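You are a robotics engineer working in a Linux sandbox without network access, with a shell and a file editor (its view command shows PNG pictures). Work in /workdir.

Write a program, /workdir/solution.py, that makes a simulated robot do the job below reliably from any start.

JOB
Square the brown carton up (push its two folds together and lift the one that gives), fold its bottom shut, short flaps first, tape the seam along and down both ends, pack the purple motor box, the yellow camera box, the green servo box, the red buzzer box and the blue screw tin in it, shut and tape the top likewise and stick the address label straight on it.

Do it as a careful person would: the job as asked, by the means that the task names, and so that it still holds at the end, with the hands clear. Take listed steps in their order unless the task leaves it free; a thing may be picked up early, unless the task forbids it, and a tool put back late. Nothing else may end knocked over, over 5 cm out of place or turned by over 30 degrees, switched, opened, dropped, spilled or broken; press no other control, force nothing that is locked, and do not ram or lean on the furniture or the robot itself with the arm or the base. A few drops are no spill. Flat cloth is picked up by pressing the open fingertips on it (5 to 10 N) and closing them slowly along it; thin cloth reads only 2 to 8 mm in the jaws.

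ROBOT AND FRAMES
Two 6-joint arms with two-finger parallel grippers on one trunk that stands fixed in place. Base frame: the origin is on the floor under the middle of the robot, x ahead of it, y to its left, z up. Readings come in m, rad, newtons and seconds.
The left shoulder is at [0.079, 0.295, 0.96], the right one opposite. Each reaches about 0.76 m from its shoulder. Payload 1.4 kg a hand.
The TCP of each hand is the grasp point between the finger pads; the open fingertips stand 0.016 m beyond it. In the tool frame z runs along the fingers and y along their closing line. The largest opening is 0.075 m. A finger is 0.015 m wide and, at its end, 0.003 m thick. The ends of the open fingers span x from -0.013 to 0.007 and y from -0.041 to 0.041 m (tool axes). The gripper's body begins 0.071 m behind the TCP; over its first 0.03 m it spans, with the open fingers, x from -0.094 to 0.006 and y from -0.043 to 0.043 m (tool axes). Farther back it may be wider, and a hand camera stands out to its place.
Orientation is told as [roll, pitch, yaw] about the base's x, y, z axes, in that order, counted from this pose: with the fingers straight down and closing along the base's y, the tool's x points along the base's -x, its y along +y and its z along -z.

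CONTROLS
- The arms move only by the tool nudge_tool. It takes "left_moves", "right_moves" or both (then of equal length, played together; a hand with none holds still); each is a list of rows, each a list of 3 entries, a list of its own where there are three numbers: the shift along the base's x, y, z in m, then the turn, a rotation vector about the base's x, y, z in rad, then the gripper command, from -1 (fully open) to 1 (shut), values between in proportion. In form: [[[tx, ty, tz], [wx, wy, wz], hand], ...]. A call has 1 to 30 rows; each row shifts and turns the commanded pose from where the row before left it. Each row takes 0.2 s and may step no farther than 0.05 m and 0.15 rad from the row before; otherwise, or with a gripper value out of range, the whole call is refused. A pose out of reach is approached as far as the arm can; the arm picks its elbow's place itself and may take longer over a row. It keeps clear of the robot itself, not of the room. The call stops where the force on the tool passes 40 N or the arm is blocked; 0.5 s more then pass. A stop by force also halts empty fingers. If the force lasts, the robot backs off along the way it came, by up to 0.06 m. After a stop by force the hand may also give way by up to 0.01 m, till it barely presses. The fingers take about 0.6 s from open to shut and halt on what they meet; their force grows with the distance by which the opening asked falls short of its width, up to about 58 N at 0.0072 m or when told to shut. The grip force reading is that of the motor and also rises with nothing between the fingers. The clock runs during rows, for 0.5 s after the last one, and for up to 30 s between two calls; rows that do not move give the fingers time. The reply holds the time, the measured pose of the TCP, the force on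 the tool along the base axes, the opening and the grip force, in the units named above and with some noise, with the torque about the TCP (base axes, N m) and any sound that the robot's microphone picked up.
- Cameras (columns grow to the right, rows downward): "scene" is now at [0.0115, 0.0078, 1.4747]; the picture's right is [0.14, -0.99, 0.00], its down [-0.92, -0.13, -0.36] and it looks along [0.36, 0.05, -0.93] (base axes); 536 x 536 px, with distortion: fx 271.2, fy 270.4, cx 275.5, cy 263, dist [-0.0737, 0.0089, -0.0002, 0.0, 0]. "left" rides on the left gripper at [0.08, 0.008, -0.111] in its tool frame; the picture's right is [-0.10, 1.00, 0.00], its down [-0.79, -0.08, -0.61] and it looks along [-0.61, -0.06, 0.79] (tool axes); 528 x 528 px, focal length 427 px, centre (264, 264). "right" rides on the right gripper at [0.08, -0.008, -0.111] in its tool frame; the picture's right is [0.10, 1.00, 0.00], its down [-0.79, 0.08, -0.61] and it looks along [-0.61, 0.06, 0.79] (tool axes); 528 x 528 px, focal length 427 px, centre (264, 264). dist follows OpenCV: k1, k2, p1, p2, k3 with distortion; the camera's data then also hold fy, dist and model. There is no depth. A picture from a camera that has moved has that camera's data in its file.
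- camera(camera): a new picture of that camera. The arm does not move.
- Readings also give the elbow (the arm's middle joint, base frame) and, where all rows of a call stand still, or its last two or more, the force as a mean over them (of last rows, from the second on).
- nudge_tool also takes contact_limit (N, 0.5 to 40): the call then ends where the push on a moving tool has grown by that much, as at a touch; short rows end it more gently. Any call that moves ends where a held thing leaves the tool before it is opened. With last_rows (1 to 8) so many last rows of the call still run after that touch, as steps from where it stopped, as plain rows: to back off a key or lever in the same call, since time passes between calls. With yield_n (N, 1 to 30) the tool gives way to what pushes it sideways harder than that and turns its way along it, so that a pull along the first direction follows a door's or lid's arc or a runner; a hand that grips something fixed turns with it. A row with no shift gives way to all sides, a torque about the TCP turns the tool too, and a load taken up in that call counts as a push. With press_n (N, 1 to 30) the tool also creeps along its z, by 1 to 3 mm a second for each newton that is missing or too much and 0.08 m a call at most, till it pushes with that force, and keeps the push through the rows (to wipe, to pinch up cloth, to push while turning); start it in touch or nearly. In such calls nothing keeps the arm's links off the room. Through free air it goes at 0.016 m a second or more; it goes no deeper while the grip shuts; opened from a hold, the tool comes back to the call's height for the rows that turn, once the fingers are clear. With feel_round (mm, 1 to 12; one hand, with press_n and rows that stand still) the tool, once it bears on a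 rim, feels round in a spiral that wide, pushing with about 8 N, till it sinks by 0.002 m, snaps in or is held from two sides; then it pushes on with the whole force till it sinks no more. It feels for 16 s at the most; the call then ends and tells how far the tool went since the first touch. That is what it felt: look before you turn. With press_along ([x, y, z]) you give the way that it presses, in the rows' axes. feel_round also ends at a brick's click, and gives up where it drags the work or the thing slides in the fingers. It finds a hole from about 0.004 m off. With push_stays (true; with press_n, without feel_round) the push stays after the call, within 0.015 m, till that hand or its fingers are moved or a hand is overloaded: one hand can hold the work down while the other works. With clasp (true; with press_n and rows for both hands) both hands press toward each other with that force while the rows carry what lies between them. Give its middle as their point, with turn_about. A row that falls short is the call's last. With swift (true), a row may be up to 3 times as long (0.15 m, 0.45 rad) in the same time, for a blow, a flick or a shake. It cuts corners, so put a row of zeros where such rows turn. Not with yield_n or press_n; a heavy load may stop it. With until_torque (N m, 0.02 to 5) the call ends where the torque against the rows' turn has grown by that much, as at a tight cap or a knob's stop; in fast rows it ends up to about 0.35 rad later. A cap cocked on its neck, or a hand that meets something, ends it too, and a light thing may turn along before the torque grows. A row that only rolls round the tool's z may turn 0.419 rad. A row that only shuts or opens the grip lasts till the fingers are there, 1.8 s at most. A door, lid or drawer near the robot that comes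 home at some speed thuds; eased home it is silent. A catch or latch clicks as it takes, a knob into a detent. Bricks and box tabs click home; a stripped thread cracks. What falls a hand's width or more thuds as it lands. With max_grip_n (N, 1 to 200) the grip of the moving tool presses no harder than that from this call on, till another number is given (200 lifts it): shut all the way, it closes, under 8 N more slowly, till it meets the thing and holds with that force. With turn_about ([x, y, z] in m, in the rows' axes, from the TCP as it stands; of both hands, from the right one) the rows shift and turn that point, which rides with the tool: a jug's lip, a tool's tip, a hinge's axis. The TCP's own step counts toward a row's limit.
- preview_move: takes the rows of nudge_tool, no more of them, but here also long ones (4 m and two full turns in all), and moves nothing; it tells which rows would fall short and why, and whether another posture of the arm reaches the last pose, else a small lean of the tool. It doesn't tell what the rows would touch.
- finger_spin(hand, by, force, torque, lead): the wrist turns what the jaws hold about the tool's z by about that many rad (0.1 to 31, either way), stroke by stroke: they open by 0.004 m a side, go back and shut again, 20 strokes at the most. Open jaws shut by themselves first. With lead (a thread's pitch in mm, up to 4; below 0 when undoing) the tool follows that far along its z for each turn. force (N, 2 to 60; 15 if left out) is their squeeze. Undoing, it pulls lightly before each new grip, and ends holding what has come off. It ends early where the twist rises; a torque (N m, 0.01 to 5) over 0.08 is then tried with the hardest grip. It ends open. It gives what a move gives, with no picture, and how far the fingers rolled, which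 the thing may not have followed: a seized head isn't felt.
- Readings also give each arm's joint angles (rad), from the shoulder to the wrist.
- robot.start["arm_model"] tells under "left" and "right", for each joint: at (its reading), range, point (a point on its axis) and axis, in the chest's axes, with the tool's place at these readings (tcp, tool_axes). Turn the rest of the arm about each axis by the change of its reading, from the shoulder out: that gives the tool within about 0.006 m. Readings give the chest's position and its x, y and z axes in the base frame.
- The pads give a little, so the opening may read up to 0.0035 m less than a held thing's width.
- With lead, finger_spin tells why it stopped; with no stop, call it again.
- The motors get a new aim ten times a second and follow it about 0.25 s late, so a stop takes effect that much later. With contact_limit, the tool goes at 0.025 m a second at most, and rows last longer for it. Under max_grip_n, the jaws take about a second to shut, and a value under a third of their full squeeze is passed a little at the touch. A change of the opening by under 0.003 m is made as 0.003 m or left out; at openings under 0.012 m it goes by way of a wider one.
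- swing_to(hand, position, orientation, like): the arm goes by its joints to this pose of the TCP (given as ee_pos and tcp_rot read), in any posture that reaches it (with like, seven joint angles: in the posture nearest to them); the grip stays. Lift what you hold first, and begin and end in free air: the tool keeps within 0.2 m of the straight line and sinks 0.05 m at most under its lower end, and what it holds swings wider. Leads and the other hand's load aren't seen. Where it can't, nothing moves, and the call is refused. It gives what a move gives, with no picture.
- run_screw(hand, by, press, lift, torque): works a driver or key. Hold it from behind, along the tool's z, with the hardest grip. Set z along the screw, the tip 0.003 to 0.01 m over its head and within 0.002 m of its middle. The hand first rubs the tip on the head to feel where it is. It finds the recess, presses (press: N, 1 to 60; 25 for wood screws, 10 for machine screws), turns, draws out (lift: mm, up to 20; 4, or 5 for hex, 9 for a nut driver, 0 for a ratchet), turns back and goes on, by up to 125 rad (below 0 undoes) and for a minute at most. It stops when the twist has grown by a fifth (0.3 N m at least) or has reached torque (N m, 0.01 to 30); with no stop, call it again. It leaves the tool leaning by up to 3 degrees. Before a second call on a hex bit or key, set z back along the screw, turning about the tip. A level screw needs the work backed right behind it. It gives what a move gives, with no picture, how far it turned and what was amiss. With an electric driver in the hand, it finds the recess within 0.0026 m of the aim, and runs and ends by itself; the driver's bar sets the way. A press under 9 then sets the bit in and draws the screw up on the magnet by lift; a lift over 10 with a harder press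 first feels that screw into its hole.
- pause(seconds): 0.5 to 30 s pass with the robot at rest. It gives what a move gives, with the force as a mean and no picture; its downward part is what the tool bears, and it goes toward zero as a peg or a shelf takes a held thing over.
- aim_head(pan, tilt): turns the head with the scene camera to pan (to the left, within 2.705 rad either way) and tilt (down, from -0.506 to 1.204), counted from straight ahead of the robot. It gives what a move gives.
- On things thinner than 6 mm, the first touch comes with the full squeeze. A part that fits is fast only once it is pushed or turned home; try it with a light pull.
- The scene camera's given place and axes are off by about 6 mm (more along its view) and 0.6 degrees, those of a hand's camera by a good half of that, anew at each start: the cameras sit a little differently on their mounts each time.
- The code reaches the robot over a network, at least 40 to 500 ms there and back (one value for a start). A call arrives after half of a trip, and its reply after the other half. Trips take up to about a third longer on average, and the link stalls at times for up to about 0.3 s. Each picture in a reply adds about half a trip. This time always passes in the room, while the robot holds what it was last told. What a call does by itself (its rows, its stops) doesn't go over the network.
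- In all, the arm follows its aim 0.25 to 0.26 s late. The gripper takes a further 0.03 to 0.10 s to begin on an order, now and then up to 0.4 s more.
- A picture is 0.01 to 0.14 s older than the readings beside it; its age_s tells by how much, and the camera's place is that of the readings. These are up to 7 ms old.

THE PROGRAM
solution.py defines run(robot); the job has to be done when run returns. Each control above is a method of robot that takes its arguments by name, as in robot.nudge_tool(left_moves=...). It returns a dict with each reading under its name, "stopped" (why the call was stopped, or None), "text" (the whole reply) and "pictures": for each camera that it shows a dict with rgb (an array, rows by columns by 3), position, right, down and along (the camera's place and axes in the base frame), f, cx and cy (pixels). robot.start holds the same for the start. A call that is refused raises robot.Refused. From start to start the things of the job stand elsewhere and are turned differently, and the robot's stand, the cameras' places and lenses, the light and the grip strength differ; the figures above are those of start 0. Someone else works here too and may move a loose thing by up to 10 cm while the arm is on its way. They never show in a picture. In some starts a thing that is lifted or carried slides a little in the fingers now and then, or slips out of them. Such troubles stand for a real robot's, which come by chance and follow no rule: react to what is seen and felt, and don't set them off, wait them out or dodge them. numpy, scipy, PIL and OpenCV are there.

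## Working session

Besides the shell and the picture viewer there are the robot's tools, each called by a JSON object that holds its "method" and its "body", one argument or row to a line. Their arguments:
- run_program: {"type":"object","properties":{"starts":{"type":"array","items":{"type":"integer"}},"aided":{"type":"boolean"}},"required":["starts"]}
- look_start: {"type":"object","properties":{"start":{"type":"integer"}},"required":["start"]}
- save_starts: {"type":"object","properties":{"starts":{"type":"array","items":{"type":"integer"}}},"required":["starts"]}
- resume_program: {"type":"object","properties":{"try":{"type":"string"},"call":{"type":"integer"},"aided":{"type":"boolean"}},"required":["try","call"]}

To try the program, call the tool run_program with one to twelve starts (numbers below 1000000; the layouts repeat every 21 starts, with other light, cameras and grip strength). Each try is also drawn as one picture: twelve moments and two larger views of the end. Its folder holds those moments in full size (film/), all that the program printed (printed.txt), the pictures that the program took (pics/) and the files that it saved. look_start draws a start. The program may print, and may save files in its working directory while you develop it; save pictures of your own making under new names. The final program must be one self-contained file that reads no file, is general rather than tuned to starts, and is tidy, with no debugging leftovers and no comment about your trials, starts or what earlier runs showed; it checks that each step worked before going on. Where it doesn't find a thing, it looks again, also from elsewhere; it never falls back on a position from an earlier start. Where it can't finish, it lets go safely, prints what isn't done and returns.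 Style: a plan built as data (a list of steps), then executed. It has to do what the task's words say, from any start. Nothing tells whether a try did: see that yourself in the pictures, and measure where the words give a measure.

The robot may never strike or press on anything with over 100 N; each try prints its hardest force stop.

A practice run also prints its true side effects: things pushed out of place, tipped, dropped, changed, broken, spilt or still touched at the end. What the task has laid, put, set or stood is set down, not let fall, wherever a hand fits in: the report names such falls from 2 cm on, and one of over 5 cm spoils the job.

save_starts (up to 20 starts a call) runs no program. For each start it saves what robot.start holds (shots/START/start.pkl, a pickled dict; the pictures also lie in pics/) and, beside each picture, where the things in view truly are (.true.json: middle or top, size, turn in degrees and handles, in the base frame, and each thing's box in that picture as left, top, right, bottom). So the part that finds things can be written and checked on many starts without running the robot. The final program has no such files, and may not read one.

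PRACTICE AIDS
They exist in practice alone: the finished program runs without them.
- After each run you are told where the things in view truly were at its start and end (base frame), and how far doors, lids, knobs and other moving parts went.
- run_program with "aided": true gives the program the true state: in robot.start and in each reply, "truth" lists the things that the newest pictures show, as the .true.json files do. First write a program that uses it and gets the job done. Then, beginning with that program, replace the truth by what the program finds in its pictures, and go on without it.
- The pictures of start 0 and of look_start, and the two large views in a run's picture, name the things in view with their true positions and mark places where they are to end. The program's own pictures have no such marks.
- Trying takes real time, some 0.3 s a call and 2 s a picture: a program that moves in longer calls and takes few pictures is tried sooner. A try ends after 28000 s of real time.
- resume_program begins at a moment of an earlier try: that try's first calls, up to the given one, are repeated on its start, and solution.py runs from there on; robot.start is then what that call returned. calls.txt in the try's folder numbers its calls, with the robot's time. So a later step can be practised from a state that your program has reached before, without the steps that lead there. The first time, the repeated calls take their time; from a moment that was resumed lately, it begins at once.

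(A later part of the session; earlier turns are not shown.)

```bash
cd /workdir && cat src/e_things.py dv.py t25.py collect.py mods.py
```

```text
# ---------------------------------------------------------------------------------------------------------------------
# The shapes of the things
# ---------------------------------------------------------------------------------------------------------------------

ITEMS = {
    'blue screw tin': vec(0.044, 0.044, 0.032),
    'red buzzer box': vec(0.052, 0.028, 0.026),
    'yellow camera box': vec(0.042, 0.042, 0.036),
    'green servo box': vec(0.050, 0.030, 0.034),
    'purple motor box': vec(0.045, 0.045, 0.048),
}
LABEL = vec(0.114, 0.076, 0.0004)
FEEDER = vec(0.118, 0.120, 0.075)

# The tape gun in its own frame: x to the nose, y to its back, z along the roller.
ROLLER = vec(0.144, -0.053, 0)
ROLL = vec(0.036, 0.008, 0)
GUN_HEIGHT = 0.029
GUN_BALLS = np.array([(x, -0.016, 0, 0.02) for x in (-0.14, -0.11, -0.08, -0.05)]
                     + [(*(ROLL + 0.03 * heading(a)), 0.034) for a in range(0, 360, 60)]
                     + [(x, y, z, 0.014) for x, y in ((0.144, -0.053), (0.134, -0.035), (0.11, -0.04))
                        for z in (-0.016, 0.016)])

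# The carton in its own frame: x along the seams, z from the bottom to the top.
LENGTH, WIDTH, FLAP, CARD = 0.22, 0.15, 0.076, 0.003
HALF = vec(0.1135, 0.078, 0.0475)                       # outside, with the flaps shut
LONG_HINGE, SHORT_HINGE = 0.045, 0.042


def placed(values, z):
    """The pose of a thing that stands at (x, y, yaw) with its middle at a height over the table."""
    return vec(values[0], values[1], TABLE + z), yawed(values[2])


def item_box(name, values):
    return Box(*placed(values, ITEMS[name][2] / 2), ITEMS[name] / 2)


def item_solids(name, box):
    colour = name.split()[0]
    return [drum(colour, box.centre, box.axes, box.half[0], 2 * box.half[2]) if 'tin' in name else block(colour, box)]


def label_solids(p, R):
    return [block('white', Box(p, R, LABEL / 2))]


def feeder_box(label):
    """The feeder under a label at (x, y, yaw), whose x axis points at its free end."""
    p, R = placed(label, FEEDER[2] / 2 - 0.0005)
    return Box(p - 0.026 * R[:, 0], R, FEEDER / 2)


def gun_solids(p, R):
    return [drum('tape', p + R @ vec(0.036, 0.008, 0.003), R, 0.0545, 0.048),
            drum('red', p + R @ vec(0.036, 0.008, 0.027), R, 0.038, 0.002),
            block('red', Box(p + R @ vec(-0.094, -0.016, 0), R, vec(0.059, 0.0115, 0.0145))),
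            drum('dark', p + R @ ROLLER, R, 0.0105, 0.052)]


def gun_boxes(p, R):
    return [Box(p + R @ ROLL, R, vec(0.05, 0.05, GUN_HEIGHT)),
            Box(p + R @ vec(-0.08, -0.016, -0.007), R, vec(0.074, 0.014, 0.022)),
            Box(p + R @ vec(0.12, -0.04, 0), R, vec(0.036, 0.024, GUN_HEIGHT))]


def carton_plates(p, R, skew, flaps):
    """Walls and flaps as boxes. skew is the angle at the fold that gives (90 when square); flaps holds the angles
    (0 straight on, 90 shut) of the flaps at -z and at +z, each in the order of the walls at -y, +x, +y, -x."""
    across = heading(180 - skew) * WIDTH
    folds = [(X * LENGTH * a + across * b) / 2 for a, b in ((-1, -1), (1, -1), (1, 1), (-1, 1), (-1, -1))]
    plates = []
    for i, (a, b) in enumerate(zip(folds, folds[1:])):
        along, hinge = unit(b - a), SHORT_HINGE if i % 2 else LONG_HINGE
        out, half = vec(along[1], -along[0], 0), norm(b - a) / 2
        middle = (a + b) / 2 + out * (CARD / 2 + 0.0005 * (i % 2))
        plates.append(Box(p + R @ middle, R @ np.array([Z, along, out]).T, vec(hinge, half, CARD / 2)))
        for end, angle in zip((-Z, Z), flaps[:, i]):
            up = end * cos(angle) - out * sin(angle)
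            plates.append(Box(p + R @ (middle + end * hinge + up * FLAP / 2),
                              R @ np.array([up, along, end * sin(angle) + out * cos(angle)]).T,
                              vec(FLAP / 2, half - 0.003 * (i % 2), CARD / 2)))
    return plates


class Carton:
    """The carton as it lies on a long wall or stands on either end. Its place is (x, y, yaw of its x axis)."""

    def __init__(self, place):
        self.place, self.skew, self.lying = np.array(place, float), 2.0, True
        self.flaps = np.zeros((2, 4))                   # when it stands: the lower flaps, then the upper ones

    def pose(self):
        if self.lying:
            R = yawed(self.place[2]) @ about(X, 90)
            return level(np.r_[self.place[:2], 0], TABLE + 0.0035) + R @ heading(180 - self.skew) * WIDTH / 2, R
        return placed(self.place, 0.048 if self.flaps[0, 0] else LONG_HINGE + FLAP)

    def plates(self):
        return carton_plates(*self.pose(), self.skew, self.flaps)

    def solids(self):
        return [block('card', plate) for plate in self.plates()]

    def changed(self, **changes):
        other = Carton(self.place)
        other.__dict__.update(self.__dict__, flaps=self.flaps.copy())
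        other.__dict__.update(changes)
        return other

"""dev helpers: exec the modules, load calibration data, draw overlays"""
import mods,pickle,time,os
exec(mods.source(os.environ.get('MODS','[a-y]_*.py')))
np.set_printoptions(precision=4,suppress=True,linewidth=170)
class Fake:
    def __init__(s): s.start=pickle.load(open('/workdir/shots/0/start.pkl','rb'))
def truth_of(D):
    T={}
    for d in D:
        for t in d[3]: T[t['name']]=t
    return T
def true_things(T):
    t=T['brown carton']; o={n:vec(*T[n]['centre'][:2],T[n]['yaw']) for n in ITEMS}
    o['carton']=vec(*t['centre'][:2],t['yaw']+180); t=T['address label']; o['label']=vec(*t['centre'][:2],t['yaw']-90); t=T['red tape gun']; o['gun']=vec(*t['centre'][:2],t['yaw']); return o
def draw(solids,pic,crop=None,k=2):
    x,y,w=crop or (0,0,pic.rgb.shape[0]); im=np.clip(cv2.resize(pic.image[y:y+w,x:x+w,::-1]*(0.6+0.4*pic.clear[y:y+w,x:x+w,None]),None,fx=k,fy=k,interpolation=cv2.INTER_CUBIC)*235,0,255).astype(np.uint8).copy(); o=Outline(solids,pic)
    for p,u in zip(o.pixels,o.outer): cv2.circle(im,tuple(int(v) for v in ((p-(x,y)+0.5)*k-0.5).round()),1,(255,0,255) if u else (255,255,0),-1)
    return im
def sheet(ims,cols,size=None):
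    if size: ims=[cv2.resize(i,(size,size*i.shape[0]//i.shape[1]),interpolation=cv2.INTER_AREA) for i in ims]
    ims=ims+[ims[0]*0]*(-len(ims)%cols); cv2.imwrite('/workdir/v/a.png',np.vstack([np.hstack(ims[i:i+cols]) for i in range(0,len(ims),cols)]))
from dv import *
def load(s):
    D=pickle.load(open(f'runs/085_start{s}/cal.pkl','rb')); g=Rig(Fake()); P=[]
    for n,d,j,t in D[:-1]:
        p=g.placed(Picture(n,d,j.get(n)))
        for h,a in g.arms.items(): a.hide_in(p,j[h],OPEN)
        P.append(p)
    return g,P,true_things(truth_of(D))
def solids(o):
    S=Carton(o['carton']).solids()+label_solids(*placed(o['label'],0.075))+[block(None,feeder_box(o['label']))]+gun_solids(*placed(o['gun'],GUN_HEIGHT))
    for n in ITEMS: S+=item_solids(n,item_box(n,o[n]))
    return S
def coarse(g,P,S):
    for h,a in g.arms.items():
        mine=[p for p in P if p.name==h]
        def stage(x): e=np.zeros(24); e[6:12]=x[:6]; e[:3]=x[6:]; a.set_errors(e); return S,[g.placed(p) for p in mine]
        t=time.time(); f=fit(stage,np.zeros(9),[0.02]*3+[0.04]*3+[0.008]*3,(1,0.4,0.2),(3,2)); stage(f.values); print(h,(f.values*1000).round(),round(f.match,2),round(time.time()-t,1))
    def stage(x): g.head_mount=x; return S,[g.placed(P[0])]
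    f=fit(stage,np.zeros(6),[0.006]*3+[0.01]*3); stage(f.values); print((f.values*1000).round(),f.match)
if __name__=='__main__':
    g,P,o=load(1); S=solids(o); coarse(g,P,S)
    sheet([draw(S,P[0],(70,130,350),3)]+[draw(S,P[i]) for i in(1,4,11,15,13)],3,640)
import pickle
FIXED=[Box(vec(0.6,0,0.64),np.eye(3),vec(0.36,0.9,0.10)),Box(vec(0,0,0.79),np.eye(3),vec(0.165,0.42,0.108)),Box(vec(0,0,1.2),np.eye(3),vec(0.06,0.05,0.4)),Box(vec(0.7,0,0.9),np.eye(3),vec(0.08,0.3,0.2)),Box(vec(0.6,0,0.74),np.eye(3),vec(0.36,0.9,0.08))]
def goto(g,h,w):
    a=g.arms[h]; k=OTHER[h]; o=g.arms[k].balls(g.joints(k),hand_balls(OPEN))
    g.move({h:a.poses_along(a.route(a.joints(*g.aim[h]),a.joints(*w),hand_balls(OPEN),FIXED,o),0.035)},hold=1)
def park(g,h): goto(g,h,(vec(0.33,0.42*SIDE[h],1.05),about(Y,-25)@DOWN))
def run(robot):
    g=Rig(robot); rng=np.random.default_rng(0); D=[]
    for h in SIDE: park(g,h)
    g.call('aim_head',pan=0,tilt=1.0)
    def look(c): p=g.picture(c); D.append((p,{h:g.read_joints(h) for h in SIDE},g.reply['truth']))
    look('scene'); T={t['name']:t for t in g.reply['truth']}
    P=[t['centre'] for n,t in T.items() if n.split()[0] in('purple','yellow','green','blue','address','red')]*2
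    t=T['brown carton']; P+=[np.array(t['centre'])+yawed(t['yaw'])@vec(a,b,0) for a in(-.11,.07,.26) for b in(-.12,.12)]; P=np.array(P)
    for h in SIDE:
        a=g.arms[h]; pic=Picture(h,robot.start['pictures'][h],None); r=dict(g.reply); g.reply=dict(robot.start); p0,R0=g.read_pose(h); g.reply=r; cp,cR=R0.T@(pic.p-p0),R0.T@pic.R; n=30000
        p=rng.uniform([0.26,-0.12,0.86],[0.56,0.42,1.02],(n,3))*vec(1,SIDE[h],1); R=tool(level(rng.normal(0,0.6,(n,3)),-1),rng.normal(size=(n,3)))
        q=a.joints(p,R); ok=a.margin(q)>0.15; p,R,q=p[ok],R[ok],q[ok]
        s=(P-(p+R@cp)[:,None])@(R@cR); u=s[...,:2]/s[...,2:]; vis=(abs(u[...,0])<0.55)&(u[...,1]>-0.55)&(u[...,1]<np.where(abs(u[...,0])<0.18,0.2,-0.15))&(s[...,2]>0.1)&(s[...,2]<0.55)
        ok=vis.sum(1)>=6; p,R,q,vis=p[ok],R[ok],q[ok],vis[ok]; ok=a.gaps(q,hand_balls(OPEN),FIXED).min(1)>0.035; p,R,q,vis=p[ok],R[ok],q[ok],vis[ok]
        W=vec(1,1,1,1,1,0.6); I=[int(vis.sum(1).argmax())]
        while len(I)<9: I.append(int((norm((q[:,None]-q[I])*W).min(1)*np.sqrt(np.minimum(vis.sum(1),10))).argmax()))
        print(h,len(q),vis.sum(1)[I])
        while I:
            i=min(I,key=lambda i:norm((q[i]-g.joints(h))*JOINT_LEVER)); I.remove(i); goto(g,h,(p[i],R[i])); look(h)
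        park(g,h)
    look('scene'); pickle.dump([(p.name,dict(rgb=p.rgb,position=p.reading[0],right=p.R[:,0]*0+p.reading[1][:,0],down=p.reading[1][:,1],along=p.reading[1][:,2],f=p.focus[0],fy=p.focus[1],cx=p.middle[0],cy=p.middle[1],dist=p.bulge),j,t) for p,j,t in D],open('cal.pkl','wb'))
import glob
def source(pattern='[a-y]_*.py'): return ''.join(open(f).read() for f in sorted(glob.glob('/workdir/src/'+pattern)))
```

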